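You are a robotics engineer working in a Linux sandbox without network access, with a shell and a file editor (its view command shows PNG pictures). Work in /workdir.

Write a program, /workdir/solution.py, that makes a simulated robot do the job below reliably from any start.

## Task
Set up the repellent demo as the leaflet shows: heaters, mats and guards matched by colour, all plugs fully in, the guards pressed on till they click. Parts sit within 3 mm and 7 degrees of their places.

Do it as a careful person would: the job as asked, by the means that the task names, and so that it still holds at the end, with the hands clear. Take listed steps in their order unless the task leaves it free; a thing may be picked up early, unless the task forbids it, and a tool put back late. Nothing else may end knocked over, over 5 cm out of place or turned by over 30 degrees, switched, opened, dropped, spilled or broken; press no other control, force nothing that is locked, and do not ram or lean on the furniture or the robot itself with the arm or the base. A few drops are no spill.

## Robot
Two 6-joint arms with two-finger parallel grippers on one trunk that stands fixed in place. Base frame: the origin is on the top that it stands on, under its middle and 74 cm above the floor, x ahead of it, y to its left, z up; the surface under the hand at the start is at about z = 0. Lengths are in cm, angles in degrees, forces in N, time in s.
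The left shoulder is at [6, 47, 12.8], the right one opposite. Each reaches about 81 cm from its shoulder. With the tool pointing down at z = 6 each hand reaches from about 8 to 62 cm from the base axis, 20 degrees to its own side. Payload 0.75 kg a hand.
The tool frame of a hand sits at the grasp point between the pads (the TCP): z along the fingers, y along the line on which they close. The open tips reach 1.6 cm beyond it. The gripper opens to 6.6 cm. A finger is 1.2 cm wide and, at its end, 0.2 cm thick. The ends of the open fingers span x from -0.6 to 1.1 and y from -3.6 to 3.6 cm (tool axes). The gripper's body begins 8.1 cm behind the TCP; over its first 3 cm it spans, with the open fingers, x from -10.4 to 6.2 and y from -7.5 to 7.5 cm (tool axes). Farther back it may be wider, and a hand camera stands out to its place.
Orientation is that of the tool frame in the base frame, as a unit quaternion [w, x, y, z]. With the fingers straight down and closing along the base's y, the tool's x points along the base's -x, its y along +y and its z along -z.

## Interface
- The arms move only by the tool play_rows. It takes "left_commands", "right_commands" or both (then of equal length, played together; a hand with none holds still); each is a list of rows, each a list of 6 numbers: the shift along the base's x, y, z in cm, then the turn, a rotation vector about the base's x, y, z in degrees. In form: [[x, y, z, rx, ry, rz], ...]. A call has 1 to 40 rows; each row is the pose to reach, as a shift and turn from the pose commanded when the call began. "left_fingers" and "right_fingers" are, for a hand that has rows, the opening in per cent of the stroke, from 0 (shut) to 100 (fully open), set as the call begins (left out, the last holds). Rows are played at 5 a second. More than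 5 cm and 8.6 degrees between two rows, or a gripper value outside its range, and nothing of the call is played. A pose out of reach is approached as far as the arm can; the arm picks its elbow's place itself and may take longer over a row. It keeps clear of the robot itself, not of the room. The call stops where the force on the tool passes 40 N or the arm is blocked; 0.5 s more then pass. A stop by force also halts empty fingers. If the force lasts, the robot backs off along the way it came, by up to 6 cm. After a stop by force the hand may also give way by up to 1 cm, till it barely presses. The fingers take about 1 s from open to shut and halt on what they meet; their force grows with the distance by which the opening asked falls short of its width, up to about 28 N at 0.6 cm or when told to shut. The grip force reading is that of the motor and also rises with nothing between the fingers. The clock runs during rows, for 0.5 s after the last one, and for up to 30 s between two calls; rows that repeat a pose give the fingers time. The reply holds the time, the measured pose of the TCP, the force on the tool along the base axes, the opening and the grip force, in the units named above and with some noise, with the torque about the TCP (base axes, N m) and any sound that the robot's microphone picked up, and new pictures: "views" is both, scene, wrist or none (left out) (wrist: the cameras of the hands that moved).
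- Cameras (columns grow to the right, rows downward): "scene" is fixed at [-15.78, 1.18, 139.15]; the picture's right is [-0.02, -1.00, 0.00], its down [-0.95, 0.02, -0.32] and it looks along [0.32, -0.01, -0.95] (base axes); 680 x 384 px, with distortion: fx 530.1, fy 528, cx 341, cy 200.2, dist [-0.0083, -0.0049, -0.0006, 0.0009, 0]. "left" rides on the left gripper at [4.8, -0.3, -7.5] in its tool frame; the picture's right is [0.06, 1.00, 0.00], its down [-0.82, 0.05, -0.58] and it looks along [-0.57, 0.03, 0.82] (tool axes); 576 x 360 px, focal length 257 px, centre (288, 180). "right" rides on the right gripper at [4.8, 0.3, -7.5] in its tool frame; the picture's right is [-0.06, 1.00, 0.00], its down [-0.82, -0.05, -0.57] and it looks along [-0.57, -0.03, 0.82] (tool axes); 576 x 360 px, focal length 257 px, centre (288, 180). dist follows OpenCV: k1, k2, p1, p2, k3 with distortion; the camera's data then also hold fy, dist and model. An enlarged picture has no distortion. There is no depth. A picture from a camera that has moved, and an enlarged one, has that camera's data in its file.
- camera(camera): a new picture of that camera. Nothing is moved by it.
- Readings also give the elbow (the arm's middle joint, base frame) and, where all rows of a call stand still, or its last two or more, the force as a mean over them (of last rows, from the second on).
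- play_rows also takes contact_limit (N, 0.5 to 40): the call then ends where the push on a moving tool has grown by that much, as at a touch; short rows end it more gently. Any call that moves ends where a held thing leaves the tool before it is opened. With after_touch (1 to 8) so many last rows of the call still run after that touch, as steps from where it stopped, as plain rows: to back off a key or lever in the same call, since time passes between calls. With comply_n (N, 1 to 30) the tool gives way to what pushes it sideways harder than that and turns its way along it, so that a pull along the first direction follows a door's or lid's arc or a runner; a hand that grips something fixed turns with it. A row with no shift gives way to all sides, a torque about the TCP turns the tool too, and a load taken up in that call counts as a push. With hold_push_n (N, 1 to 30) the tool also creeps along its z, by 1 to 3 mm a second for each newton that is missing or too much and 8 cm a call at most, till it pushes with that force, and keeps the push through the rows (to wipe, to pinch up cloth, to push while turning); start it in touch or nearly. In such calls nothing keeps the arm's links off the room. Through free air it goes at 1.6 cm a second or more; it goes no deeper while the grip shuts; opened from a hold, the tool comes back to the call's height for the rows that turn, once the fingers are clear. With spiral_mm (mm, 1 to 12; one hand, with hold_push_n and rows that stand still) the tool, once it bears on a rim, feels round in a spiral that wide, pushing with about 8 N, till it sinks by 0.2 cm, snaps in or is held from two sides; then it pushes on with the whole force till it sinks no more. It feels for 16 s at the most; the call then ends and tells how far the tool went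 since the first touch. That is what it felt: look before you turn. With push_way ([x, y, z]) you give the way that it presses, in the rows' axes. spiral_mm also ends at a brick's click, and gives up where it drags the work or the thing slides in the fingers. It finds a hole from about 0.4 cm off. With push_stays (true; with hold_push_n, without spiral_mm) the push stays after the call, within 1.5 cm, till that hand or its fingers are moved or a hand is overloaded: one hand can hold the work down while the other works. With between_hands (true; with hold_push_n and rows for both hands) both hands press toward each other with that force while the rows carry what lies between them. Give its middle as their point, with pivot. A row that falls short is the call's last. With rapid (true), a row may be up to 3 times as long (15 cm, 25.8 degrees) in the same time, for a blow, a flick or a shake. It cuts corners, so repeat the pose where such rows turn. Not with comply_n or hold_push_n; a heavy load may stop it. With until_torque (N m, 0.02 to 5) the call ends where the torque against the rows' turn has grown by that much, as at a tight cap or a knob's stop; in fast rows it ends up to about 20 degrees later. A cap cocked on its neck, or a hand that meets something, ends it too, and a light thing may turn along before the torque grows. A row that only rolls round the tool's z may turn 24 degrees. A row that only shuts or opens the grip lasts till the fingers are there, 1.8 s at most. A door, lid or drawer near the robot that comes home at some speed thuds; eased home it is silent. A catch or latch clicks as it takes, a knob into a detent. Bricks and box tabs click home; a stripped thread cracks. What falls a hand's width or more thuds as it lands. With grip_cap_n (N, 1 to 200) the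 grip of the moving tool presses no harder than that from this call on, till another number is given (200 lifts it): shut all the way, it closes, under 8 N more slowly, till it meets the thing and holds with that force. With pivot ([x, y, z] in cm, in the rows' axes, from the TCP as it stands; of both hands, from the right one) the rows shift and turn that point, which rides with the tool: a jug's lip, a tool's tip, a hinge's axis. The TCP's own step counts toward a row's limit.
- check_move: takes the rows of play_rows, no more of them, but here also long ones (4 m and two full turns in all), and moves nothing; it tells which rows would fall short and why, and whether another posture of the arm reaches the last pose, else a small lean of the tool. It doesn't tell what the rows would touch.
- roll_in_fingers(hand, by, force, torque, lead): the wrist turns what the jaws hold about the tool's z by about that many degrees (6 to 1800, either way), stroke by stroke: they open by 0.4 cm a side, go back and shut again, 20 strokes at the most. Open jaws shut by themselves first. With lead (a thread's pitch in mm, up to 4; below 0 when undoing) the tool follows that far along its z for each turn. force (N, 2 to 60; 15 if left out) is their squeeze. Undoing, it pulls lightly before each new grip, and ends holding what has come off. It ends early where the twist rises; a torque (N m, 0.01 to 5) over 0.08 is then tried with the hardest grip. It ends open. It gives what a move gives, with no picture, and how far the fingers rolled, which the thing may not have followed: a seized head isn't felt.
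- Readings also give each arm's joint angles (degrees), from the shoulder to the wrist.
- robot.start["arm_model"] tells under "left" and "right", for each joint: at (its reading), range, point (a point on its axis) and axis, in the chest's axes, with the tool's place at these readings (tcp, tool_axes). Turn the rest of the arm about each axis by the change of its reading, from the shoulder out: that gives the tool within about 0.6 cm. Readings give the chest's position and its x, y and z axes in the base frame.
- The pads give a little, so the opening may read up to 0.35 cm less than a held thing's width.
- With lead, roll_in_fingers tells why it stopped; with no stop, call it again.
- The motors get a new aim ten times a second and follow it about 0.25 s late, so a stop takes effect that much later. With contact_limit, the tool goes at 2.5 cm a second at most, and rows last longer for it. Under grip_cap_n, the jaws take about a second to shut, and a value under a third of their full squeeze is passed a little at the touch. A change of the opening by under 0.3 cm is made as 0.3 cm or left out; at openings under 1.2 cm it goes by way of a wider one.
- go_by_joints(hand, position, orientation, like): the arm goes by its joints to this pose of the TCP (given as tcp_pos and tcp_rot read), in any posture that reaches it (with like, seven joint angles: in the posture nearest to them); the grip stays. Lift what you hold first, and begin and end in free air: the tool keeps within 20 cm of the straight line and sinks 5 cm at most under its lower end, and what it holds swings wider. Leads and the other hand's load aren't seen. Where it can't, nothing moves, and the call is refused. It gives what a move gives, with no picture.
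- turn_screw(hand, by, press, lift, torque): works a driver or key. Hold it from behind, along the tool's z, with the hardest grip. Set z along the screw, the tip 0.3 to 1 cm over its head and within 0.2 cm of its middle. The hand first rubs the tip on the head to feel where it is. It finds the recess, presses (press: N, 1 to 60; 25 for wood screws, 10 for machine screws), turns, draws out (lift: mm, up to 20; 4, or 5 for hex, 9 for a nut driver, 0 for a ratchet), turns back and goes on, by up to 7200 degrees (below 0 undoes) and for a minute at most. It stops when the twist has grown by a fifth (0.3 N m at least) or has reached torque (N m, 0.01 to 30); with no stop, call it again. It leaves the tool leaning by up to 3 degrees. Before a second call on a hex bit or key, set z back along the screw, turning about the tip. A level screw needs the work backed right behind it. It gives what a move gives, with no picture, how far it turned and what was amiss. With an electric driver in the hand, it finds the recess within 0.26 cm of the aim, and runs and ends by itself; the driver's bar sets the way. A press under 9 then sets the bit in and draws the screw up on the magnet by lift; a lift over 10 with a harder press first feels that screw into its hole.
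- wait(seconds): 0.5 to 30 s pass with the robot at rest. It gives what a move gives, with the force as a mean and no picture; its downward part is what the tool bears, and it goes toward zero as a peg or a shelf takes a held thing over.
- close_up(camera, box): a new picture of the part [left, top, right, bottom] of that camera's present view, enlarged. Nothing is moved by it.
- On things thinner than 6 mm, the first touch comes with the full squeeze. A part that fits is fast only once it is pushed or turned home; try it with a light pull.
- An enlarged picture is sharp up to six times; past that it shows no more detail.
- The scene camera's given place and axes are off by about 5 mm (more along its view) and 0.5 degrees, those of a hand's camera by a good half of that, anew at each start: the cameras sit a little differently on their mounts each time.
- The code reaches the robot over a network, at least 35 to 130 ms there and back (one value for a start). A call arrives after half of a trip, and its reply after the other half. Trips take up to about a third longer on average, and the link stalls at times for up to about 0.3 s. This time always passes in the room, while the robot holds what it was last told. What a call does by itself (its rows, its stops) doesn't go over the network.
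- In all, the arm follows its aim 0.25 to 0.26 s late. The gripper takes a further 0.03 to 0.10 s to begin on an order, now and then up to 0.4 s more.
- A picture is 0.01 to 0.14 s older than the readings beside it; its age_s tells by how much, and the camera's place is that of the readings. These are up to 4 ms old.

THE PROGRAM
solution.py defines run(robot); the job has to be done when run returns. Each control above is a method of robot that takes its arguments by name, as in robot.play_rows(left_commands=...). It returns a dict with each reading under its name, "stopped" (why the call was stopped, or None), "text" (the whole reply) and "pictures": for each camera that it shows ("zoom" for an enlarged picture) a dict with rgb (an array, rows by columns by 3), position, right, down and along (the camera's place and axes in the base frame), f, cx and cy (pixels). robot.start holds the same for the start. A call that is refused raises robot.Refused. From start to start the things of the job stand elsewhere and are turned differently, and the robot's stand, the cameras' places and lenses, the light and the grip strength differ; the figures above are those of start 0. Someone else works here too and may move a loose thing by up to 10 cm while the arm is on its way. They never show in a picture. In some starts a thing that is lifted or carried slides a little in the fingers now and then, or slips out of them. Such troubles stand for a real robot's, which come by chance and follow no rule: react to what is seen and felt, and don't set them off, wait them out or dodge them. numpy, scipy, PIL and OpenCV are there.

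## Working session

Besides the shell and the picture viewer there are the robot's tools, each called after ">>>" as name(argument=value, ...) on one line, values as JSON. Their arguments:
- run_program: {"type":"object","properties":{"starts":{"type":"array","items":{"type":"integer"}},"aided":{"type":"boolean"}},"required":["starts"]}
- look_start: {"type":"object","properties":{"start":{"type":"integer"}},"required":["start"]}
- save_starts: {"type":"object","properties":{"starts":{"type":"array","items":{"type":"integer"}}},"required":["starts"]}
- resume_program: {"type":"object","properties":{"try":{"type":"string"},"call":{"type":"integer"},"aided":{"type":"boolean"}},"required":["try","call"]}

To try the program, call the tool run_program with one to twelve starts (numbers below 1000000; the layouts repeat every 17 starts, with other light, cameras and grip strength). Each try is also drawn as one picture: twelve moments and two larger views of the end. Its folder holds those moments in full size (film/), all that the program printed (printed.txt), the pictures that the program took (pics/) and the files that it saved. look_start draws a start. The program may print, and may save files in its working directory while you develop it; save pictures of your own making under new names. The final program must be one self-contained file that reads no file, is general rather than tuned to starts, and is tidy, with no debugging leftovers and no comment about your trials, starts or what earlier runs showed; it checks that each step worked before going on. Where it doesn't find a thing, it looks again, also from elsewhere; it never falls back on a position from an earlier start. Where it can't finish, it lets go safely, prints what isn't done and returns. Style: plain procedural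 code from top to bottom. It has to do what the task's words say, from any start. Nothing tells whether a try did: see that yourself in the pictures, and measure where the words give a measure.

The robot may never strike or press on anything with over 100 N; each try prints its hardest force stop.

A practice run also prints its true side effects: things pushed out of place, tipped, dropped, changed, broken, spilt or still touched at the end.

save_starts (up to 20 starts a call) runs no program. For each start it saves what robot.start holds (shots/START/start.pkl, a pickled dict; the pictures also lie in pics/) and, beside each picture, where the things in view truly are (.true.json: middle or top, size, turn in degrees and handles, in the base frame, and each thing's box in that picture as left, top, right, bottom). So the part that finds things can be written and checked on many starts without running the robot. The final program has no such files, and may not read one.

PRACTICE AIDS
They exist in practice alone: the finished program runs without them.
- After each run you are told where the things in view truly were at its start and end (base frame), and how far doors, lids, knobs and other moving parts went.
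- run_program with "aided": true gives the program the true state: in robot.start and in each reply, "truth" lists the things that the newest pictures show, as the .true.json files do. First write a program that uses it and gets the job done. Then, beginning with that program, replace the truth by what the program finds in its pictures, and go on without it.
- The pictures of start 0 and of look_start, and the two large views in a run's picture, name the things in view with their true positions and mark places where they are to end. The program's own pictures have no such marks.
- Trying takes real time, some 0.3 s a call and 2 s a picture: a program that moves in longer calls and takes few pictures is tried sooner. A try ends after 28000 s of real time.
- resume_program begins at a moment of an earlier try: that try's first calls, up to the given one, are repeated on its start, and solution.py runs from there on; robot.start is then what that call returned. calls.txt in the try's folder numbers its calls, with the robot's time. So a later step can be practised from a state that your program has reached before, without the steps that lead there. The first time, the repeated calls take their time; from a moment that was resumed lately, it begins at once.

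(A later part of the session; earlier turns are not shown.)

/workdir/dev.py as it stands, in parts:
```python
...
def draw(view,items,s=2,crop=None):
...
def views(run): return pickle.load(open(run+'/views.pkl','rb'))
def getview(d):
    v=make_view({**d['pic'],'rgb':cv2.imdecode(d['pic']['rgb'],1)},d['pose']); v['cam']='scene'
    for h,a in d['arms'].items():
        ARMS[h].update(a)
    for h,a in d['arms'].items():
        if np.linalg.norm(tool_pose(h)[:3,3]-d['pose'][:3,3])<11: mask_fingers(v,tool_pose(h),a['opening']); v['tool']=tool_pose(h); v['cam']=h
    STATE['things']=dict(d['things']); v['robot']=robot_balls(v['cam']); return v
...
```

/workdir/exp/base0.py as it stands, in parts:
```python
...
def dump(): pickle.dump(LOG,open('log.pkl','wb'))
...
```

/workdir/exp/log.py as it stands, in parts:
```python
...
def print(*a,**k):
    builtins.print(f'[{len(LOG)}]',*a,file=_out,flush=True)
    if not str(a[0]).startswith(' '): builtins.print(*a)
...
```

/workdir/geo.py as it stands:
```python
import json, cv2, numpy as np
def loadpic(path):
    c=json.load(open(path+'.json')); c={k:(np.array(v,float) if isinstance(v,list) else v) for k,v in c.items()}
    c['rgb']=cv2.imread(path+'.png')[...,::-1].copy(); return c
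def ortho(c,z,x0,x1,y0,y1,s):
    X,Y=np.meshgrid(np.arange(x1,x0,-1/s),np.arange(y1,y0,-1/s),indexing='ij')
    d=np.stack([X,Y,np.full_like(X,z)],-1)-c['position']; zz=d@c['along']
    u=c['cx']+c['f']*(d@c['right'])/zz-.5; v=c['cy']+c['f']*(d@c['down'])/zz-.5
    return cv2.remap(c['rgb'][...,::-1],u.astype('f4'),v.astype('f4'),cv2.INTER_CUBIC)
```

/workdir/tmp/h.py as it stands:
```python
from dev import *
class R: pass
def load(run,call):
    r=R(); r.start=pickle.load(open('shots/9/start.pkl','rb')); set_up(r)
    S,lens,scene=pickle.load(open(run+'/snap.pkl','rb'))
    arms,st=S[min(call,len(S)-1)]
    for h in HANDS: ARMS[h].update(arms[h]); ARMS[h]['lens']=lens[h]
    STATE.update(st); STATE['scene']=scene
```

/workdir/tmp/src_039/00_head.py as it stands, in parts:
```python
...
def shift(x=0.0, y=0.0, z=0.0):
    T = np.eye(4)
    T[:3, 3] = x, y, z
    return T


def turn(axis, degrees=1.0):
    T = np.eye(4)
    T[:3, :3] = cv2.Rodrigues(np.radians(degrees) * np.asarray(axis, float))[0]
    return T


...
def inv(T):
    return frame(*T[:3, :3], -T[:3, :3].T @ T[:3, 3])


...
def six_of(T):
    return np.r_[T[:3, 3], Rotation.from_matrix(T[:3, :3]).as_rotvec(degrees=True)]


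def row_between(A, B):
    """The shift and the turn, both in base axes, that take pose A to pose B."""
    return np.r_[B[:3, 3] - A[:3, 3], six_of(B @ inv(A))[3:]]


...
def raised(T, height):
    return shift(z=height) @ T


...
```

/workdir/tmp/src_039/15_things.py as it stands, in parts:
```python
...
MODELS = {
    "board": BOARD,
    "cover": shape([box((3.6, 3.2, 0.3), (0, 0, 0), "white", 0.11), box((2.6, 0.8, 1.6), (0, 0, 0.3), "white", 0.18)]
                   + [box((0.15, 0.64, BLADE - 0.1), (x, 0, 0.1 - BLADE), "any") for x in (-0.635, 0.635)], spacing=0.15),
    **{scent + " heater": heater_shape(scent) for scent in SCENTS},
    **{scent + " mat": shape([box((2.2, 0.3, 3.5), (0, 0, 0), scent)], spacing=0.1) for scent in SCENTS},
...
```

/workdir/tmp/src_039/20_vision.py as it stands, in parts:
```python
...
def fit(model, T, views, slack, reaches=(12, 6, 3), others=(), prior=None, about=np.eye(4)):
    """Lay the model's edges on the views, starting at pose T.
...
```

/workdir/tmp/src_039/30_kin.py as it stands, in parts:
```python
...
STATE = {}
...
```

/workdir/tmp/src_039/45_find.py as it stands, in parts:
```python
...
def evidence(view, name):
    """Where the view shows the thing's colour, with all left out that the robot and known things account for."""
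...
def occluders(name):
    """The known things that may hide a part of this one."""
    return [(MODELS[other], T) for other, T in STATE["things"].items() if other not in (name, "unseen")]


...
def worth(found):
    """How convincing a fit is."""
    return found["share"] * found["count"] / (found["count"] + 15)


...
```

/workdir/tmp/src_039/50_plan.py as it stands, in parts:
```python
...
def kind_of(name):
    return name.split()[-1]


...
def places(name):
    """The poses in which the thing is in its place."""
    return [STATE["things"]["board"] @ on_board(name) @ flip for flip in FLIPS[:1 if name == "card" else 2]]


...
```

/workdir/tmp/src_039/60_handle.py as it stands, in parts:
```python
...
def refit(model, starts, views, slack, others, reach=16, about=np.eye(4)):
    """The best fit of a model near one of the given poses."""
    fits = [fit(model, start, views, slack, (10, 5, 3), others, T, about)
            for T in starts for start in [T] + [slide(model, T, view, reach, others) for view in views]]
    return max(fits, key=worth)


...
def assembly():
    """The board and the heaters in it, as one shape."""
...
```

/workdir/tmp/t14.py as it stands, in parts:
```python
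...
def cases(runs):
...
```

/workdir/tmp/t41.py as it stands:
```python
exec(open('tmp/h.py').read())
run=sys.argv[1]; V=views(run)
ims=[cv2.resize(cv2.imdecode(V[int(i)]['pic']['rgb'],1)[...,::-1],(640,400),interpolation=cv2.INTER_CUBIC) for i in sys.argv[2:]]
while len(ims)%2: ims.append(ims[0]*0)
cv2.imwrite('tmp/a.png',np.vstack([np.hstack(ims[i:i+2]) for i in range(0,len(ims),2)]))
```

```bash
cd /workdir && cat exp/log.py; for s in 85 86 87 90; do echo == $s; grep -n -E "DROP|FAILED|Trouble|inspect .*(mat|cover)" runs/039_start$s/trace.txt | cut -c1-130 | awk '!s[substr($0,index($0,":"))]++' | grep -E "mat|cover" | head -40; done
```

```text
import pickle, time, builtins, copy
LOG=[]; VIEWS=[]; SNAP=[]; _out=open('trace.txt','w')
def print(*a,**k):
    builtins.print(f'[{len(LOG)}]',*a,file=_out,flush=True)
    if not str(a[0]).startswith(' '): builtins.print(*a)
class Logged:
    def __init__(s,r): s._r=r; s.start=r.start; s.Refused=r.Refused
    def __getattr__(s,n):
        f=getattr(s._r,n)
        def g(**kw):
            SNAP.append(({h:{k:v for k,v in a.items() if k!='lens'} for h,a in ARMS.items()},{k:copy.copy(v) for k,v in STATE.items() if k not in('robot','dbg','scene')}))
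            r=f(**kw); LOG.append((n,kw,{k:v for k,v in r.items() if k!='pictures'})); return r
        return g
_make_view=make_view
def make_view(picture,pose):
    v=_make_view(picture,pose); v['id']=len(VIEWS)
    VIEWS.append(dict(call=len(LOG),pic={**picture,'rgb':cv2.imencode('.jpg',picture['rgb'],[1,97])[1]},pose=pose,things=dict(STATE['things']),arms={h:dict(a) for h,a in ARMS.items()}))
    for a in VIEWS[-1]['arms'].values(): a.pop('lens',None)
    return v
np.set_printoptions(precision=2,suppress=True,linewidth=200)
_run=globals().get('main') or run
def run(robot):
    try: _run(Logged(robot))
    finally: pickle.dump(LOG,open('log.pkl','wb')); pickle.dump(VIEWS,open('views.pkl','wb')); pickle.dump(STATE.get('dbg'),open('dbg.pkl','wb')); pickle.dump((SNAP,{h:a.get('lens') for h,a in ARMS.items()},{k:v for k,v in STATE.get('scene',{}).items() if k in('focal','centre','pose','blind')}),open('snap.pkl','wb'))
== 85
16:[86]   inspect cover [44, 45] 0.85 [46.17 -3.39  1.33] tilt 1
23:[106]  DROP cover
24:[106] Trouble: test drop of cover.
25:[115]   inspect cover [48, 49] 0.38 [30.55 -4.67  5.44] tilt 4
26:[118]   inspect cover [48, 49, 50] 0.4 [30.47 -4.72  5.46] tilt 4
27:[121]   inspect cover [48, 49, 50, 51] 0.42 [30.84 -3.44  4.7 ] tilt 4
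28:[205]   inspect cover [84, 85] 0.33 [30.72 -4.37  5.29] tilt 13
29:[208]   inspect cover [84, 85, 86] 0.36 [30.79 -3.7   4.58] tilt 170
30:[211]   inspect cover [84, 85, 86, 87] 0.38 [30.58 -3.3   5.36] tilt 4
31:[211] Trouble: the cover was not found.
32:[257]   inspect cover [104, 105] 0.43 [ 54.43 -16.85   3.84] tilt 50
33:[260]   inspect cover [104, 105, 106] 0.37 [ 54.34 -17.56   4.11] tilt 17
34:[266]   inspect cover [107, 108] 0.49 [ 53.15 -16.78   6.04] tilt 3
35:[270]   inspect cover [107, 108, 109] 0.37 [ 54.38 -16.36   3.98] tilt 27
36:[315]   inspect cover [126, 127] 0.33 [30.72 -4.31  5.23] tilt 14
37:[318]   inspect cover [126, 127, 128] 0.36 [30.68 -4.38  5.51] tilt 175
38:[321]   inspect cover [126, 127, 128, 129] 0.41 [31.9  -3.68  5.98] tilt 7
39:[321] Trouble: the cover was not found.
40:[406]   inspect cover [162, 163] 0.35 [31.83 -3.84  4.29] tilt 2
41:[409]   inspect cover [162, 163, 164] 0.37 [31.02 -4.24  4.67] tilt 7
42:[412]   inspect cover [162, 163, 164, 165] 0.37 [31.73 -3.84  4.31] tilt 1
43:[412] Trouble: the cover was not found.
44:[495]   inspect cover [198, 199] 0.33 [30.75 -4.34  5.25] tilt 13
45:[498]   inspect cover [198, 199, 200] 0.36 [30.86 -3.75  4.65] tilt 169
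46:[501]   inspect cover [198, 199, 200, 201] 0.4 [30.64 -3.52  5.14] tilt 4
47:[501] Trouble: the cover was not found.
48:[586]   inspect cover [234, 235] 0.33 [30.58 -4.32  5.28] tilt 14
49:[589]   inspect cover [234, 235, 236] 0.36 [31.37 -3.52  3.95] tilt 7
50:[592]   inspect cover [234, 235, 236, 237] 0.39 [31.35 -3.5   3.99] tilt 7
51:[592] Trouble: the cover was not found.
52:[675]   inspect cover [270, 271] 0.19 [ 5.45 67.45  2.13] tilt 85
53:[681]   inspect cover [272, 273] 0.26 [ 5.14 64.88  6.4 ] tilt 17
54:[688]   inspect cover [274, 275] 0.33 [30.56 -4.4   5.35] tilt 14
55:[691]   inspect cover [274, 275, 276] 0.36 [30.64 -4.39  5.57] tilt 176
56:[694]   inspect cover [274, 275, 276, 277] 0.37 [31.9  -3.66  6.02] tilt 6
57:[694] Trouble: the cover was not found.
58:[694] FAILED cover
110:[867]   inspect cover [313, 314] 0.45 [26.95 -5.48  1.64] tilt 89
111:[870]   inspect cover [313, 314, 315] 0.43 [26.93 -5.33  1.61] tilt 89
112:[874]   inspect cover [313, 314, 315, 316] 0.41 [26.45 -4.38  0.86] tilt 54
== 86
17:[90]   inspect cover [46, 47] 0.8 [26.6  11.96  2.15] tilt 0
24:[111]  DROP cover
25:[111] Trouble: test drop of cover.
26:[120]   inspect cover [50, 51] 0.62 [32.14  6.09  6.04] tilt 4
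27:[123]   inspect cover [50, 51, 52] 0.71 [32.06  6.04  5.78] tilt 0
28:[126]   inspect cover [50, 51, 52, 53] 0.77 [32.1   5.98  5.6 ] tilt 1
151:[433]   inspect lemon mat [89, 90] 0.89 [ 31.19 -26.     4.46] tilt 180
158:[456]  DROP lemon mat
159:[456] Trouble: test drop of lemon mat.
160:[465]   inspect lemon mat [93, 94] 0.8 [31.97 13.72  7.26] tilt 8
197:[535]   inspect iris mat [104, 105] 0.89 [ 38.1  -17.5    4.44] tilt 179
204:[564]  DROP iris mat
205:[564] Trouble: test drop of iris mat.
206:[573]   inspect iris mat [108, 109] 0.1 [32.86 -1.21  7.1 ] tilt 13
207:[618]   inspect iris mat [126, 127] 0.65 [26.53 -3.35  0.47] tilt 89
208:[621]   inspect iris mat [126, 127, 128] 0.79 [26.56 -3.39  0.6 ] tilt 90
209:[621] Trouble: there is no way to take the iris mat.
210:[629]   inspect iris mat [129, 130] 0.63 [26.53 -3.34  0.6 ] tilt 89
211:[632]   inspect iris mat [129, 130, 131] 0.74 [23.93 -5.66  0.64] tilt 90
253:[710]   inspect iris mat [139, 140] 0.69 [32.12 -1.49  6.1 ] tilt 2
254:[713]   inspect iris mat [139, 140, 141] 0.69 [32.06 -1.45  6.08] tilt 3
293:[788]   inspect rose mat [151, 152] 0.91 [ 34.61 -21.95   4.4 ] tilt 178
300:[810]  DROP rose mat
301:[810] Trouble: test drop of rose mat.
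302:[819]   inspect rose mat [155, 156] 0.26 [32.11 -2.29  6.06] tilt 12
303:[904]   inspect rose mat [189, 190] 0.26 [31.89 -2.19  6.01] tilt 13
304:[904] Trouble: the rose mat was not found.
305:[950]   inspect rose mat [207, 208] 0.31 [29.06  0.53  6.09] tilt 122
306:[995]   inspect rose mat [225, 226] 0.74 [29.04  2.05  4.47] tilt 176
309:[1000] Trouble: the rose mat is not where it was.
310:[1009]   inspect rose mat [228, 229] 0.33 [27.59  2.32  3.08] tilt 130
311:[1012]   inspect rose mat [228, 229, 230] 0.38 [27.19  1.77 -0.76] tilt 19
312:[1057]   inspect rose mat [247, 248] 0.41 [29.5   0.51  6.06] tilt 133
313:[1060]   inspect rose mat [247, 248, 249] 0.36 [29.43 -2.61  4.9 ] tilt 125
314:[1105]   inspect rose mat [266, 267] 0.44 [29.56  0.46  6.07] tilt 137
315:[1111]   inspect rose mat [268, 269] 0.27 [32.24 -1.74  9.56] tilt 179
316:[1111] Trouble: the rose mat was not found.
317:[1118]   inspect rose mat [270, 271] 0.25 [27.47 -0.57 -0.54] tilt 3
318:[1164]   inspect rose mat [288, 289] 0.32 [29.34  1.36  5.19] tilt 122
319:[1170]   inspect rose mat [290, 291] 0.69 [30.14 -0.7   0.85] tilt 92
== 87
17:[92]   inspect cover [46, 47] 0.87 [ 26.49 -10.18   2.42] tilt 1
24:[116]  DROP cover
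25:[116] Trouble: test drop of cover.
26:[125]   inspect cover [50, 51] 0.62 [ 32.25 -19.42   6.04] tilt 6
27:[128]   inspect cover [50, 51, 52] 0.68 [ 32.28 -19.4    5.89] tilt 5
28:[131]   inspect cover [50, 51, 52, 53] 0.72 [ 32.12 -19.32   5.64] tilt 1
239:[736]   inspect lemon mat [149, 150] 0.88 [ 36.29 -50.49   0.91] tilt 2
246:[758]  DROP lemon mat
247:[758] Trouble: test drop of lemon mat.
248:[767]   inspect lemon mat [153, 154] 0.39 [31.62 -3.45  6.89] tilt 25
249:[770]   inspect lemon mat [153, 154, 155] 0.38 [31.88 -4.27  7.62] tilt 16
250:[817]   inspect lemon mat [172, 173] 0.46 [28.26 53.94  6.01] tilt 134
251:[820]   inspect lemon mat [172, 173, 174] 0.37 [29.13 54.45  4.77] tilt 180
252:[823]   inspect lemon mat [172, 173, 174, 175] 0.34 [33.05 56.5  -0.62] tilt 91
253:[829]   inspect lemon mat [176, 177] 0.38 [66.92 55.93 -0.01] tilt 2
254:[832]   inspect lemon mat [176, 177, 178] 0.25 [67.87 56.56 -0.23] tilt 1
255:[877]   inspect lemon mat [195, 196] 0.38 [67.62 56.68  3.25] tilt 176
256:[880]   inspect lemon mat [195, 196, 197] 0.26 [66.77 56.12  0.76] tilt 1
257:[886]   inspect lemon mat [198, 199] 0.3 [65.66 54.08  1.57] tilt 4
258:[893]   inspect lemon mat [200, 201] 0.34 [32.75 -3.41  6.7 ] tilt 24
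259:[896]   inspect lemon mat [200, 201, 202] 0.31 [32.93 -3.36  6.74] tilt 24
260:[899]   inspect lemon mat [200, 201, 202, 203] 0.33 [31.96 -4.15  7.79] tilt 23
261:[905]   inspect lemon mat [204, 205] 0.0 [ 31.27 -11.47   7.29] tilt 3
262:[911]   inspect lemon mat [206, 207] 0.0 [ 31.69 -26.9    7.5 ] tilt 14
263:[911] Trouble: the lemon mat was not found.
264:[956]   inspect lemon mat [224, 225] 0.47 [49.21 54.21  1.13] tilt 37
265:[959]   inspect lemon mat [224, 225, 226] 0.32 [49.18 57.07 -0.43] tilt 90
266:[962]   inspect lemon mat [224, 225, 226, 227] 0.3 [49.14 57.12 -0.4 ] tilt 89
267:[969]   inspect lemon mat [228, 229] 0.3 [ -7.2  -67.07   1.48] tilt 102
268:[972]   inspect lemon mat [228, 229, 230] 0.23 [ -6.88 -70.37   1.93] tilt 70
269:[978]   inspect lemon mat [231, 232] 0.31 [ -6.33 -15.79   1.79] tilt 90
270:[981]   inspect lemon mat [231, 232, 233] 0.17 [ -5.46 -17.96   3.47] tilt 75
271:[1028]   inspect lemon mat [250, 251] 0.34 [32.01 -2.98  6.48] tilt 18
272:[1031]   inspect lemon mat [250, 251, 252] 0.32 [32.02 -2.98  6.4 ] tilt 18
273:[1034]   inspect lemon mat [250, 251, 252, 253] 0.34 [32.42 -2.8  10.14] tilt 176
274:[1040]   inspect lemon mat [254, 255] 0.0 [ 31.28 -11.47   7.28] tilt 3
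275:[1046]   inspect lemon mat [256, 257] 0.0 [ 32.44 -27.56   7.96] tilt 15
276:[1046] Trouble: the lemon mat was not found.
281:[1107] FAILED lemon mat
282:[1115]   inspect iris mat [278, 279] 0.92 [ 40.22 -40.22   4.6 ] tilt 180
== 90
16:[126]   inspect cover [60, 61] 0.81 [47.4  39.82  1.47] tilt 1
23:[145]  DROP cover
24:[145] Trouble: test drop of cover.
25:[155]   inspect cover [64, 65] 0.59 [31.77 -4.37  6.15] tilt 7
26:[158]   inspect cover [64, 65, 66] 0.66 [31.72 -4.25  6.07] tilt 5
27:[161]   inspect cover [64, 65, 66, 67] 0.68 [31.52 -4.04  5.89] tilt 0
219:[621]   inspect lemon mat [117, 118] 0.91 [ 39.69 -40.95   4.46] tilt 175
226:[644]  DROP lemon mat
227:[644] Trouble: test drop of lemon mat.
228:[654]   inspect lemon mat [121, 122] 0.3 [32.01 10.68  6.53] tilt 25
229:[700]   inspect lemon mat [139, 140] 0.34 [36.63 10.7   3.4 ] tilt 60
230:[703]   inspect lemon mat [139, 140, 141] 0.72 [38.88 10.28  1.81] tilt 53
231:[706]   inspect lemon mat [139, 140, 141, 142] 0.34 [35.9  11.16  7.81] tilt 164
232:[751]   inspect lemon mat [159, 160] 0.37 [ 22.63 -70.5    2.18] tilt 100
233:[754]   inspect lemon mat [159, 160, 161] 0.32 [ 18.97 -71.27   4.95] tilt 133
234:[757]   inspect lemon mat [159, 160, 161, 162] 0.32 [ 18.42 -70.43   1.87] tilt 69
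235:[764]   inspect lemon mat [163, 164] 0.05 [36.14  8.64  3.13] tilt 1
236:[770]   inspect lemon mat [165, 166] 0.0 [38.71 12.37  4.18] tilt 129
237:[776]   inspect lemon mat [167, 168] 0.24 [32.57 11.97  5.57] tilt 9
238:[782]   inspect lemon mat [169, 170] 0.0 [31.7   4.59  7.21] tilt 2
239:[789]   inspect lemon mat [171, 172] 0.0 [ 31.95 -12.51   7.58] tilt 13
240:[789] Trouble: the lemon mat was not found.
241:[796]   inspect lemon mat [173, 174] 0.37 [ 22.83 -70.42   2.33] tilt 92
242:[799]   inspect lemon mat [173, 174, 175] 0.38 [ 21.65 -70.26   2.85] tilt 77
243:[802]   inspect lemon mat [173, 174, 175, 176] 0.37 [ 21.69 -69.92   3.45] tilt 103
244:[847]   inspect lemon mat [193, 194] 0.0 [34.54 10.73  1.61] tilt 77
245:[854]   inspect lemon mat [195, 196] 0.38 [ 21.15 -71.27   0.45] tilt 91
246:[857]   inspect lemon mat [195, 196, 197] 0.35 [ 20.52 -71.78  -0.7 ] tilt 90
247:[860]   inspect lemon mat [195, 196, 197, 198] 0.3 [ 25.71 -72.74  -0.34] tilt 92
248:[905]   inspect lemon mat [215, 216] 0.57 [38.03  7.42  0.22] tilt 25
249:[908]   inspect lemon mat [215, 216, 217] 0.76 [35.44 13.22  3.82] tilt 145
252:[912] Trouble: the lemon mat is not where it was.
253:[921]   inspect lemon mat [219, 220] 0.27 [33.93 11.5   3.85] tilt 131
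254:[966]   inspect lemon mat [237, 238] 0 [37.73 12.8  -0.45] tilt 7
255:[973]   inspect lemon mat [239, 240] 0.38 [ 16.57 -70.81   1.24] tilt 82
256:[976]   inspect lemon mat [239, 240, 241] 0.36 [ 15.27 -71.68   0.06] tilt 93
257:[979]   inspect lemon mat [239, 240, 241, 242] 0.36 [ 16.68 -70.3    3.68] tilt 178
258:[1024]   inspect lemon mat [259, 260] 0.58 [36.48 13.61  4.86] tilt 134
259:[1028]   inspect lemon mat [259, 260, 261] 0.69 [35.44 14.41  5.3 ] tilt 170
260:[1031]   inspect lemon mat [259, 260, 261, 262] 0.28 [35.15 13.15  6.92] tilt 168
```

```bash
cd /workdir && ./py tmp/t41.py runs/039_start87 153 154 155 282 283 284 && cp tmp/a.png tmp/b.png && ./py tmp/t41.py runs/039_start90 121 122 339 340 341 342
```

```text
(no output)
```

View /workdir/tmp/b.png

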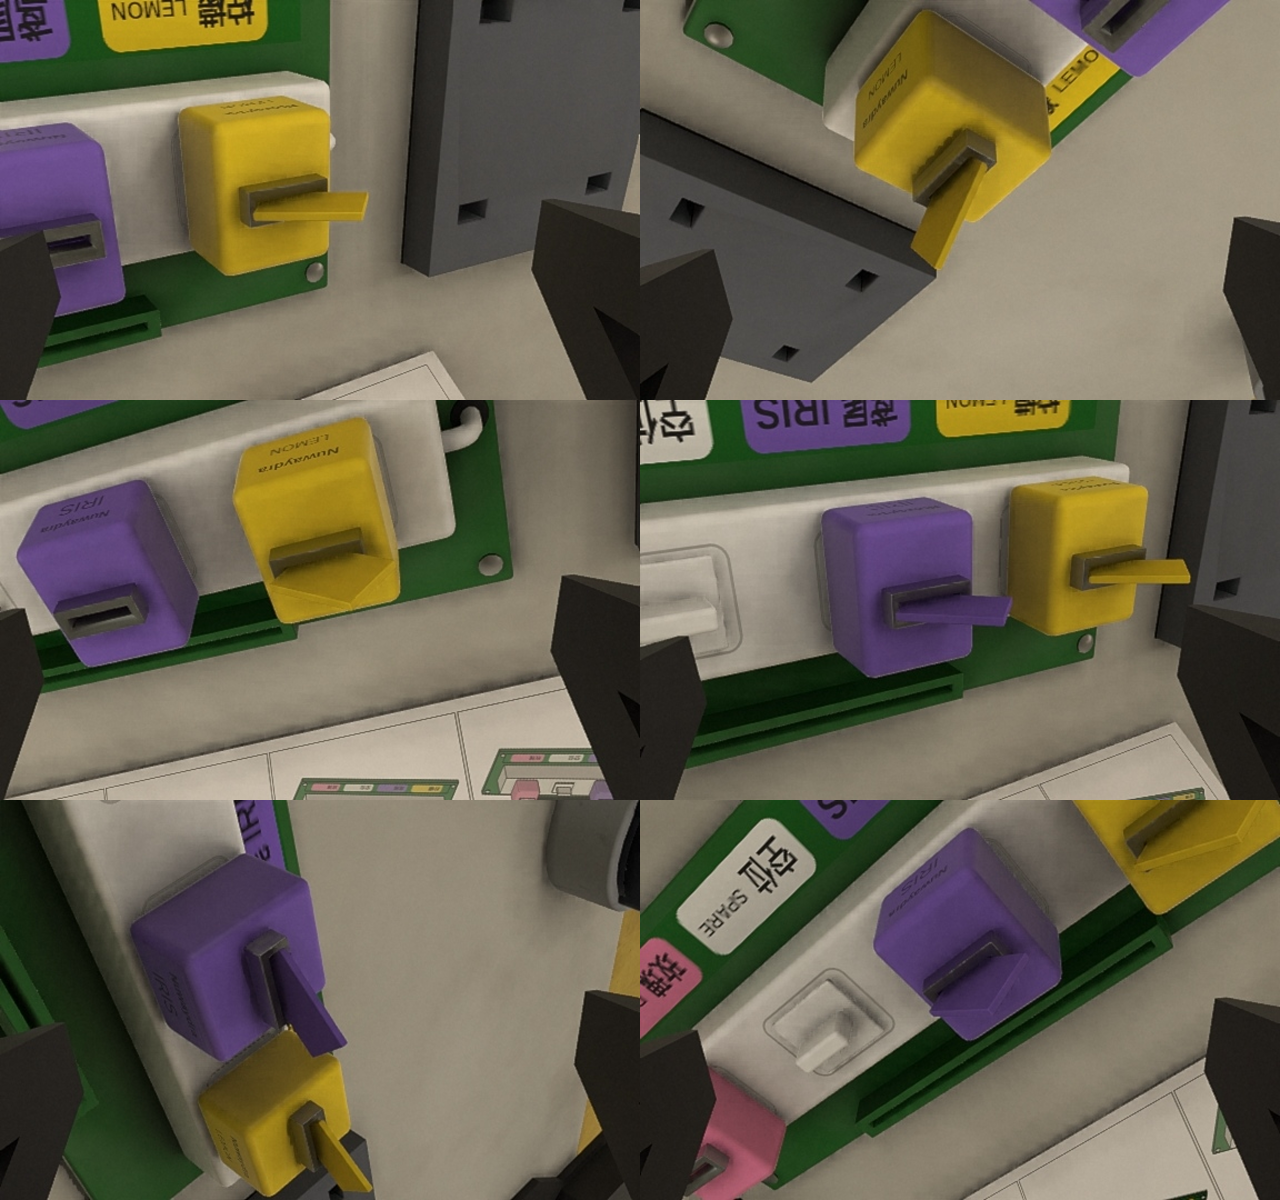

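View /workdir/tmp/a.png

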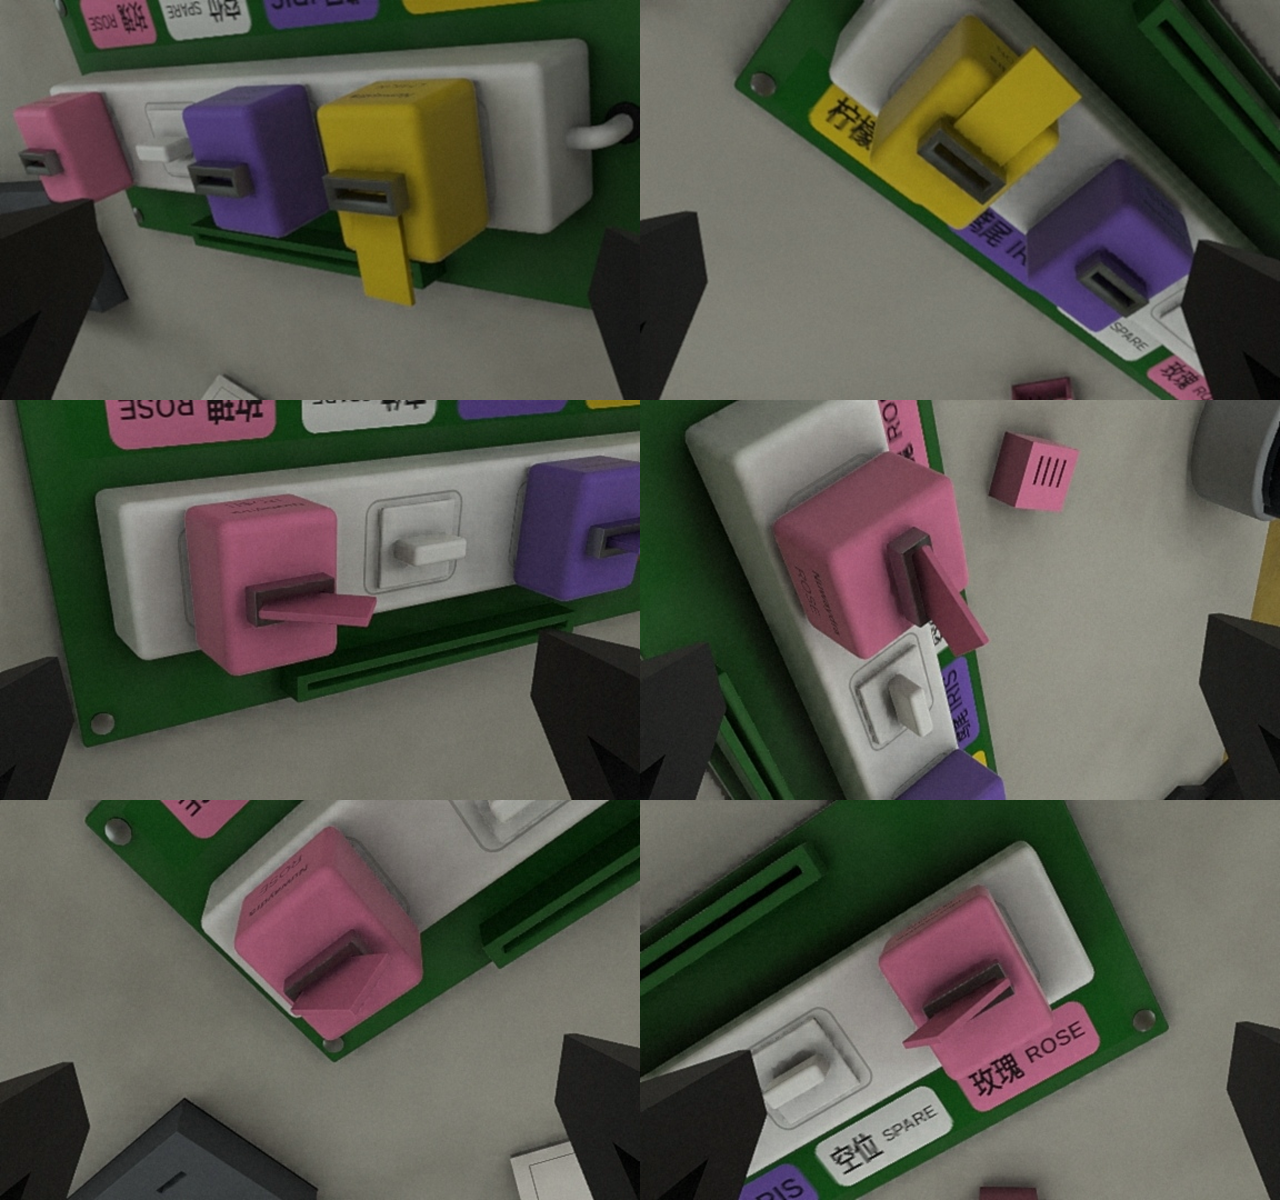

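```bash
cd /workdir && grep -l "slipped" runs/*/printed.txt; for f in $(grep -l "slipped" runs/*/trace.txt); do echo $f; grep -B8 -A3 -m1 "slipped" $f | cut -c1-150; done; cat runs/036_start85/printed.txt | head
```

```text
Trouble: the left arm was stopped: stopped in row 1 (right hand): the held thing left the tool; the commanded pose is now the measured one.
Trouble: the iris mat was not found.
Trouble: the iris mat was not found.
Trouble: the iris mat was not found.
Trouble: the iris mat was not found.
Trouble: the iris mat was not found.
Trouble: the iris mat was not found.
Not in place: iris mat, rose mat, lemon guard, iris guard, rose guard, card.
```

```bash
cd /workdir && for s in 85 86 87 90; do echo == $s; grep -A3 -E "DROP .*(mat|cover)" runs/039_start$s/trace.txt | grep -E "DROP|inspect" | cut -c1-110; done; cat par py; sed -n 60,100p dev.py
```

```text
== 85
[106]  DROP cover
[115]   inspect cover [48, 49] 0.38 [30.55 -4.67  5.44] tilt 4
[118]   inspect cover [48, 49, 50] 0.4 [30.47 -4.72  5.46] tilt 4
[1658]  DROP lemon mat
[1668]   inspect lemon mat [398, 399] 0.47 [34.12  9.43  4.85] tilt 141
[1671]   inspect lemon mat [398, 399, 400] 0.45 [34.64 10.43  1.75] tilt 39
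[2279]  DROP iris mat
[2288]   inspect iris mat [621, 622] 0.28 [31.27  3.5   8.49] tilt 27
[2334]   inspect iris mat [639, 640] 0.62 [29.09  1.47  6.15] tilt 157
[2790]  DROP rose mat
[2799]   inspect rose mat [805, 806] 0.8 [ 31.27 -11.67   7.43] tilt 13
== 86
[111]  DROP cover
[120]   inspect cover [50, 51] 0.62 [32.14  6.09  6.04] tilt 4
[123]   inspect cover [50, 51, 52] 0.71 [32.06  6.04  5.78] tilt 0
[456]  DROP lemon mat
[465]   inspect lemon mat [93, 94] 0.8 [31.97 13.72  7.26] tilt 8
[564]  DROP iris mat
[573]   inspect iris mat [108, 109] 0.1 [32.86 -1.21  7.1 ] tilt 13
[618]   inspect iris mat [126, 127] 0.65 [26.53 -3.35  0.47] tilt 89
[810]  DROP rose mat
[819]   inspect rose mat [155, 156] 0.26 [32.11 -2.29  6.06] tilt 12
[904]   inspect rose mat [189, 190] 0.26 [31.89 -2.19  6.01] tilt 13
== 87
[116]  DROP cover
[125]   inspect cover [50, 51] 0.62 [ 32.25 -19.42   6.04] tilt 6
[128]   inspect cover [50, 51, 52] 0.68 [ 32.28 -19.4    5.89] tilt 5
[758]  DROP lemon mat
[767]   inspect lemon mat [153, 154] 0.39 [31.62 -3.45  6.89] tilt 25
[770]   inspect lemon mat [153, 154, 155] 0.38 [31.88 -4.27  7.62] tilt 16
[1134]  DROP iris mat
[1143]   inspect iris mat [282, 283] 0.38 [ 32.64 -11.64   7.14] tilt 24
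[1146]   inspect iris mat [282, 283, 284] 0.36 [ 32.44 -11.83   7.17] tilt 24
[1471]  DROP rose mat
[1480]   inspect rose mat [397, 398] 0.72 [ 32.29 -26.97   6.14] tilt 2
[1483]   inspect rose mat [397, 398, 399] 0.71 [ 32.35 -27.02   6.16] tilt 2
== 90
[145]  DROP cover
[155]   inspect cover [64, 65] 0.59 [31.77 -4.37  6.15] tilt 7
[158]   inspect cover [64, 65, 66] 0.66 [31.72 -4.25  6.07] tilt 5
[644]  DROP lemon mat
[654]   inspect lemon mat [121, 122] 0.3 [32.01 10.68  6.53] tilt 25
[700]   inspect lemon mat [139, 140] 0.34 [36.63 10.7   3.4 ] tilt 60
[1256]  DROP iris mat
[1265]   inspect iris mat [332, 333] 0.77 [31.73  3.4   6.14] tilt 1
[1295]  DROP rose mat
[1304]   inspect rose mat [339, 340] 0.39 [ 31.11 -11.92   6.89] tilt 26
[1307]   inspect rose mat [339, 340, 341] 0.41 [ 31.48 -13.05   7.07] tilt 28
#!/bin/bash
./py $1 0 "$2" > tmp/o1 2>&1 & ./py $1 1 "$2" > tmp/o2 2>&1; wait; cat tmp/o1 tmp/o2
#!/bin/bash
export OMP_NUM_THREADS=1 OPENBLAS_NUM_THREADS=1
PYTHONPATH=/workdir:$PYTHONPATH exec python3 "$@"
    out={}
    for n,kw,r in pickle.load(open(run+'/log.pkl','rb')):
        for t in r.get('truth') or []: out[t['name'].replace('repellent ','').replace('socket ','').replace('scent ','')]=t
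    return out
def layout(n):
    out={}
    for f in glob.glob(f'/workdir/shots/{n%17}/pics/*.true.json'):
        j=json.load(open(f))
        for t in (j['things'] if isinstance(j,dict) else j): out[t['name'].replace('repellent ','').replace('socket ','').replace('scent ','')]=t
    return out
```

```bash
cd /workdir && cat > tmp/t50.py <<'EOF'
exec(open('tmp/h.py').read())
CASES=[('85','cover',[48,49,50,51]),('85','lemon mat',[398,399,400]),('85','iris mat',[621,622]),('86','rose mat',[155,156]),('87','lemon mat',[153,154,155]),('87','iris mat',[282,283,284]),('90','lemon mat',[121,122]),('90','rose mat',[339,340,341])]
import os
if not os.path.exists('tmp/cases.pkl'):
    out=[]
    for s,name,ids in CASES:
        run='runs/039_start'+s; V=views(run); load(run,V[ids[0]]['call'])
        vs=[getview(V[i]) for i in ids]; out.append((s,name,vs,dict(STATE['things']),list(STATE['done'])))
    pickle.dump(out,open('tmp/cases.pkl','wb'))
C=pickle.load(open('tmp/cases.pkl','rb'))
ims=[]
for s,name,vs,th,done in C:
    STATE['things']=th; print(s,name,six_of(inv(th['board'])@th[name]))
    for v in vs[:2]:
        e=evidence(v,name); im=draw(v,[(MODELS[name],th[name],occluders(name))],s=1); im[...,1]=np.maximum(im[...,1]*0.6,e['own']*255); im[...,0]=im[...,0]*0.6; im[...,2]=im[...,2]*0.6
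        ims.append(cv2.resize(im,(384,240),interpolation=cv2.INTER_AREA))
cv2.imwrite('tmp/a.png',np.vstack([np.hstack(ims[i:i+4]) for i in range(0,len(ims),4)]))
EOF
./py tmp/t50.py
```

```text
85 cover [  4.3   -0.     5.75  -1.37   0.23 179.78]
85 lemon mat [-11.69  -0.29   8.42  -0.94  -0.96   0.19]
85 iris mat [-3.99  0.35  8.47  1.23  0.76  0.28]
86 rose mat [ 11.82  -0.01   8.41   0.21   0.   179.79]
87 lemon mat [-11.59  -0.07   8.43   0.12  -0.32  -0.06]
87 iris mat [ -3.77  -0.07   8.41  -0.85   0.22 179.8 ]
90 lemon mat [ -11.63   -0.3     8.41    1.68   -0.79 -179.46]
90 rose mat [11.86  0.07  8.39 -0.14 -1.03  0.1 ]
```

View /workdir/tmp/a.png

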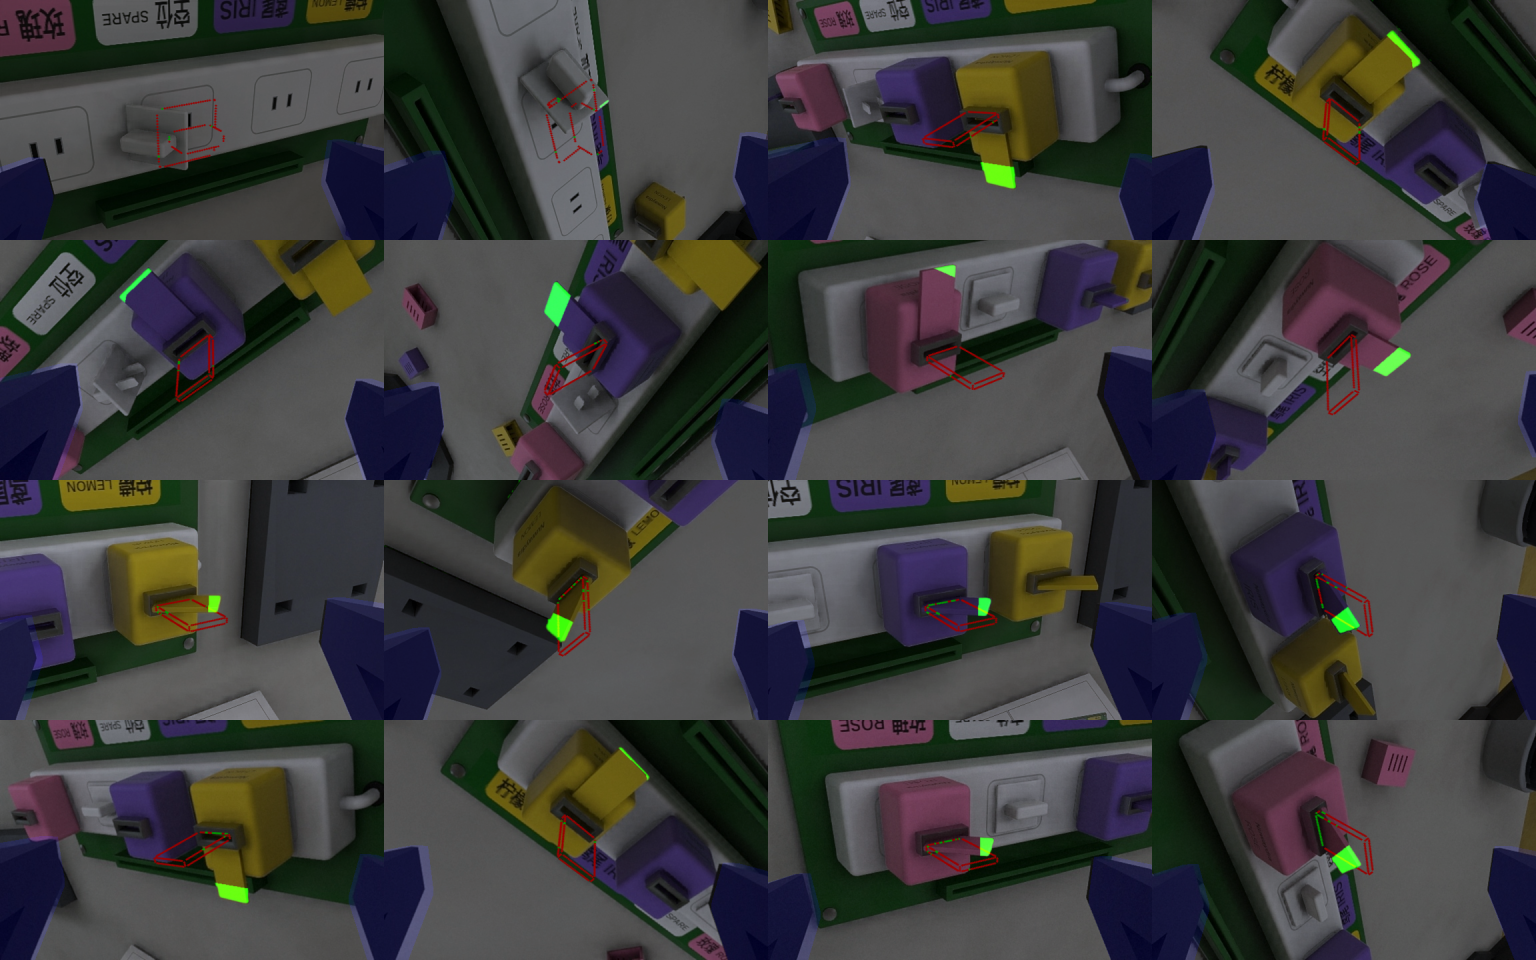

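```bash
cd /workdir && cat > tmp/t51.py <<'EOF'
exec(open('tmp/h.py').read())
C=pickle.load(open('tmp/cases.pkl','rb')); part=int(sys.argv[1])
ims=[]
for s,name,vs,th,done in C[part::2]:
    STATE['things']=th; STATE['done']=done; t0=time.time()
    model,others=MODELS[name],occluders(name); seat=places(name)[0]; guess=th[name]
    mid=shift(*model['boxes'][0]['middle'])
    oth=[(MODELS[n],T) for n,T in th.items() if n not in('board',) and (kind_of(n)!='heater' or n not in done)]
    for v in vs:
        f=refit(assembly(),[th['board']],[v],(0.3,0.3,0.3,0.4,0.4,0.4),oth,30,inv(th['board'])@seat)
        print('  fix',round(f['share'],2),row_between(seat,f['pose']@inv(th['board'])@seat)); v['pose']=th['board']@inv(f['pose'])@v['pose']
    rng=np.random.default_rng(1); P=[]
    for k in range(500):
        if name=='cover': P.append(raised(seat,1.6)@shift(*rng.uniform(-2.5,2.5,2),0)@turn(Z,rng.uniform(-30,30))@turn(rng.normal(0,6,3)))
        elif k%4: P.append(raised(seat,rng.uniform(0.8,1.8))@mid@turn(rng.uniform(-1,1,3)*[30,40,25])@inv(mid)@shift(*rng.uniform(-.5,.5,2),0))
        else: P.append(raised(seat,1.35)@turn(Z,rng.choice([0,180])+rng.uniform(-25,25))@shift(rng.uniform(-1,1),0.7)@turn(X,-90))
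    F=[fit(model,T,vs[:2],(1,1,1,12,12,12),(14,7,3),others) for T in P]
    F.sort(key=lambda f:-worth(f))
    print(s,name,round(time.time()-t0),[round(worth(f),2) for f in F[:60:4]])
    for f in F[:2]: print('    ',round(f['share'],2),round(f['count']),(inv(seat)@f['pose']@mid)[:3,3],(inv(seat)@f['pose'])[:3,:3].T.ravel())
    for v in vs[:2]: ims.append(cv2.resize(draw(v,[(model,F[0]['pose'],others)],s=2,crop=1.8),(320,320),interpolation=cv2.INTER_AREA))
cv2.imwrite(f'tmp/p{part}.png',np.vstack([np.hstack(ims[i:i+4]) for i in range(0,len(ims),4)]))
EOF
./par tmp/t51.py; python3 -c "
import cv2,numpy as np
cv2.imwrite('/workdir/tmp/a.png',np.vstack([cv2.imread('/workdir/tmp/p%d.png'%k) for k in (0,1)]))"
```

```text
  fix 0.94 [-0.09  0.05 -0.02 -0.11  0.15  0.04]
  fix 0.78 [-0.04 -0.09 -0.09  0.06 -0.14  0.04]
  fix 0.95 [-0.1   0.18  0.01  0.12  0.18  0.01]
  fix 0.83 [ 0.09  0.02 -0.01  0.08  0.08 -0.06]
85 cover 12 [np.float64(0.33), np.float64(0.3), np.float64(0.29), np.float64(0.28), np.float64(0.28), np.float64(0.28), np.float64(0.27), np.float64(0.27), np.float64(0.27), np.float64(0.26), np.float64(0.26), np.float64(0.26), np.float64(0.26), np.float64(0.25), np.float64(0.25)]
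     0.38 98 [2.42 0.29 1.77] [ 0.98  0.07 -0.18 -0.1   0.98 -0.18  0.16  0.19  0.97]
     0.37 92 [ 1.17 -0.62  1.57] [ 1.   -0.01  0.06  0.01  1.    0.07 -0.06 -0.07  1.  ]
  fix 0.82 [-0.01 -0.05 -0.08  0.08 -0.06 -0.01]
  fix 0.67 [-0.09 -0.07  0.11  0.05 -0.02  0.11]
85 iris mat 10 [np.float64(0.66), np.float64(0.65), np.float64(0.63), np.float64(0.61), np.float64(0.54), np.float64(0.52), np.float64(0.52), np.float64(0.5), np.float64(0.48), np.float64(0.46), np.float64(0.31), np.float64(0.31), np.float64(0.31), np.float64(0.31), np.float64(0.3)]
     0.71 200 [-0.01 -2.38  1.31] [-1.   -0.01  0.01 -0.01  0.01 -1.    0.01 -1.   -0.01]
     0.71 200 [-0.01 -2.38  1.31] [-1.   -0.01  0.01 -0.01  0.01 -1.    0.01 -1.   -0.01]
  fix 0.88 [-0.21 -0.07 -0.07 -0.2   0.33  0.14]
  fix 0.78 [-0.17  0.01 -0.19 -0.11 -0.   -0.12]
  fix 0.85 [-0.19 -0.02  0.03 -0.07  0.17 -0.02]
87 lemon mat 11 [np.float64(0.7), np.float64(0.68), np.float64(0.68), np.float64(0.59), np.float64(0.5), np.float64(0.46), np.float64(0.44), np.float64(0.41), np.float64(0.41), np.float64(0.4), np.float64(0.37), np.float64(0.36), np.float64(0.35), np.float64(0.33), np.float64(0.33)]
     0.77 168 [-0.45 -0.06  2.76] [ 0.63 -0.02  0.78 -0.02  1.    0.04 -0.78 -0.04  0.63]
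     0.76 170 [-0.45 -0.06  2.77] [ 0.63 -0.02  0.78 -0.02  1.    0.04 -0.77 -0.04  0.63]
  fix 0.82 [-0.19 -0.02  0.03  0.2   0.52 -0.3 ]
  fix 0.72 [-0.05  0.27 -0.09  0.22 -0.31  0.01]
90 lemon mat 11 [np.float64(0.71), np.float64(0.68), np.float64(0.52), np.float64(0.51), np.float64(0.51), np.float64(0.49), np.float64(0.47), np.float64(0.45), np.float64(0.32), np.float64(0.29), np.float64(0.27), np.float64(0.26), np.float64(0.24), np.float64(0.24), np.float64(0.24)]
     0.76 188 [0.08 2.37 1.31] [ 1.   -0.03  0.    0.    0.   -1.    0.03  1.    0.  ]
     0.76 188 [0.09 2.37 1.3 ] [ 1.   -0.02  0.01  0.01  0.01 -1.    0.02  1.    0.01]
  fix 0.82 [ 0.09 -0.15  0.13  0.09  0.41  0.11]
  fix 0.74 [ 0.09  0.05 -0.02 -0.22  0.14  0.01]
  fix 0.81 [ 0.16 -0.1  -0.04  0.29 -0.14 -0.07]
85 lemon mat 10 [np.float64(0.78), np.float64(0.77), np.float64(0.75), np.float64(0.54), np.float64(0.53), np.float64(0.51), np.float64(0.46), np.float64(0.4), np.float64(0.33), np.float64(0.31), np.float64(0.29), np.float64(0.29), np.float64(0.28), np.float64(0.27), np.float64(0.26)]
     0.84 209 [0.07 2.46 1.31] [ 1.   -0.04 -0.   -0.    0.01 -1.    0.04  1.    0.01]
     0.84 212 [0.06 2.46 1.32] [ 1.   -0.04 -0.   -0.    0.   -1.    0.04  1.    0.  ]
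  fix 0.86 [-0.14 -0.18 -0.07  0.11 -0.12  0.02]
  fix 0.74 [-0.1  -0.13 -0.24 -0.19 -0.65 -0.13]
86 rose mat 10 [np.float64(0.59), np.float64(0.58), np.float64(0.56), np.float64(0.48), np.float64(0.46), np.float64(0.42), np.float64(0.41), np.float64(0.4), np.float64(0.37), np.float64(0.35), np.float64(0.32), np.float64(0.26), np.float64(0.23), np.float64(0.21), np.float64(0.19)]
     0.65 157 [-0.06 -2.36  1.27] [-1.    0.01 -0.01  0.01 -0.04 -1.   -0.01 -1.    0.04]
     0.65 156 [-0.06 -2.36  1.27] [-1.    0.01 -0.02  0.02 -0.04 -1.   -0.01 -1.    0.04]
  fix 0.89 [-0.17 -0.07 -0.07 -0.31  0.39  0.1 ]
  fix 0.61 [-0.15  0.01 -0.14 -0.17  0.15  0.14]
  fix 0.88 [-0.13  0.01  0.   -0.    0.14 -0.  ]
87 iris mat 11 [np.float64(0.72), np.float64(0.72), np.float64(0.7), np.float64(0.63), np.float64(0.53), np.float64(0.48), np.float64(0.43), np.float64(0.41), np.float64(0.37), np.float64(0.36), np.float64(0.33), np.float64(0.33), np.float64(0.32), np.float64(0.32), np.float64(0.31)]
     0.78 175 [-0.41 -0.02  2.74] [ 0.65 -0.02  0.76  0.02  1.    0.02 -0.76  0.    0.65]
     0.78 173 [-0.42 -0.02  2.73] [ 0.65 -0.02  0.76  0.02  1.    0.01 -0.76  0.01  0.65]
  fix 0.91 [-0.07 -0.06  0.    0.12  0.31 -0.15]
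  fix 0.73 [-0.07 -0.07 -0.01  0.14  0.1  -0.13]
  fix 0.91 [-0.1   0.01  0.04  0.07  0.15 -0.04]
90 rose mat 11 [np.float64(0.7), np.float64(0.69), np.float64(0.69), np.float64(0.58), np.float64(0.51), np.float64(0.47), np.float64(0.41), np.float64(0.39), np.float64(0.38), np.float64(0.37), np.float64(0.35), np.float64(0.35), np.float64(0.34), np.float64(0.33), np.float64(0.32)]
     0.76 166 [-0.48  0.02  2.67] [ 0.66 -0.02  0.75  0.02  1.    0.   -0.75  0.01  0.66]
     0.76 164 [-0.48  0.02  2.68] [ 0.66 -0.02  0.75  0.02  1.    0.   -0.75  0.01  0.66]
```

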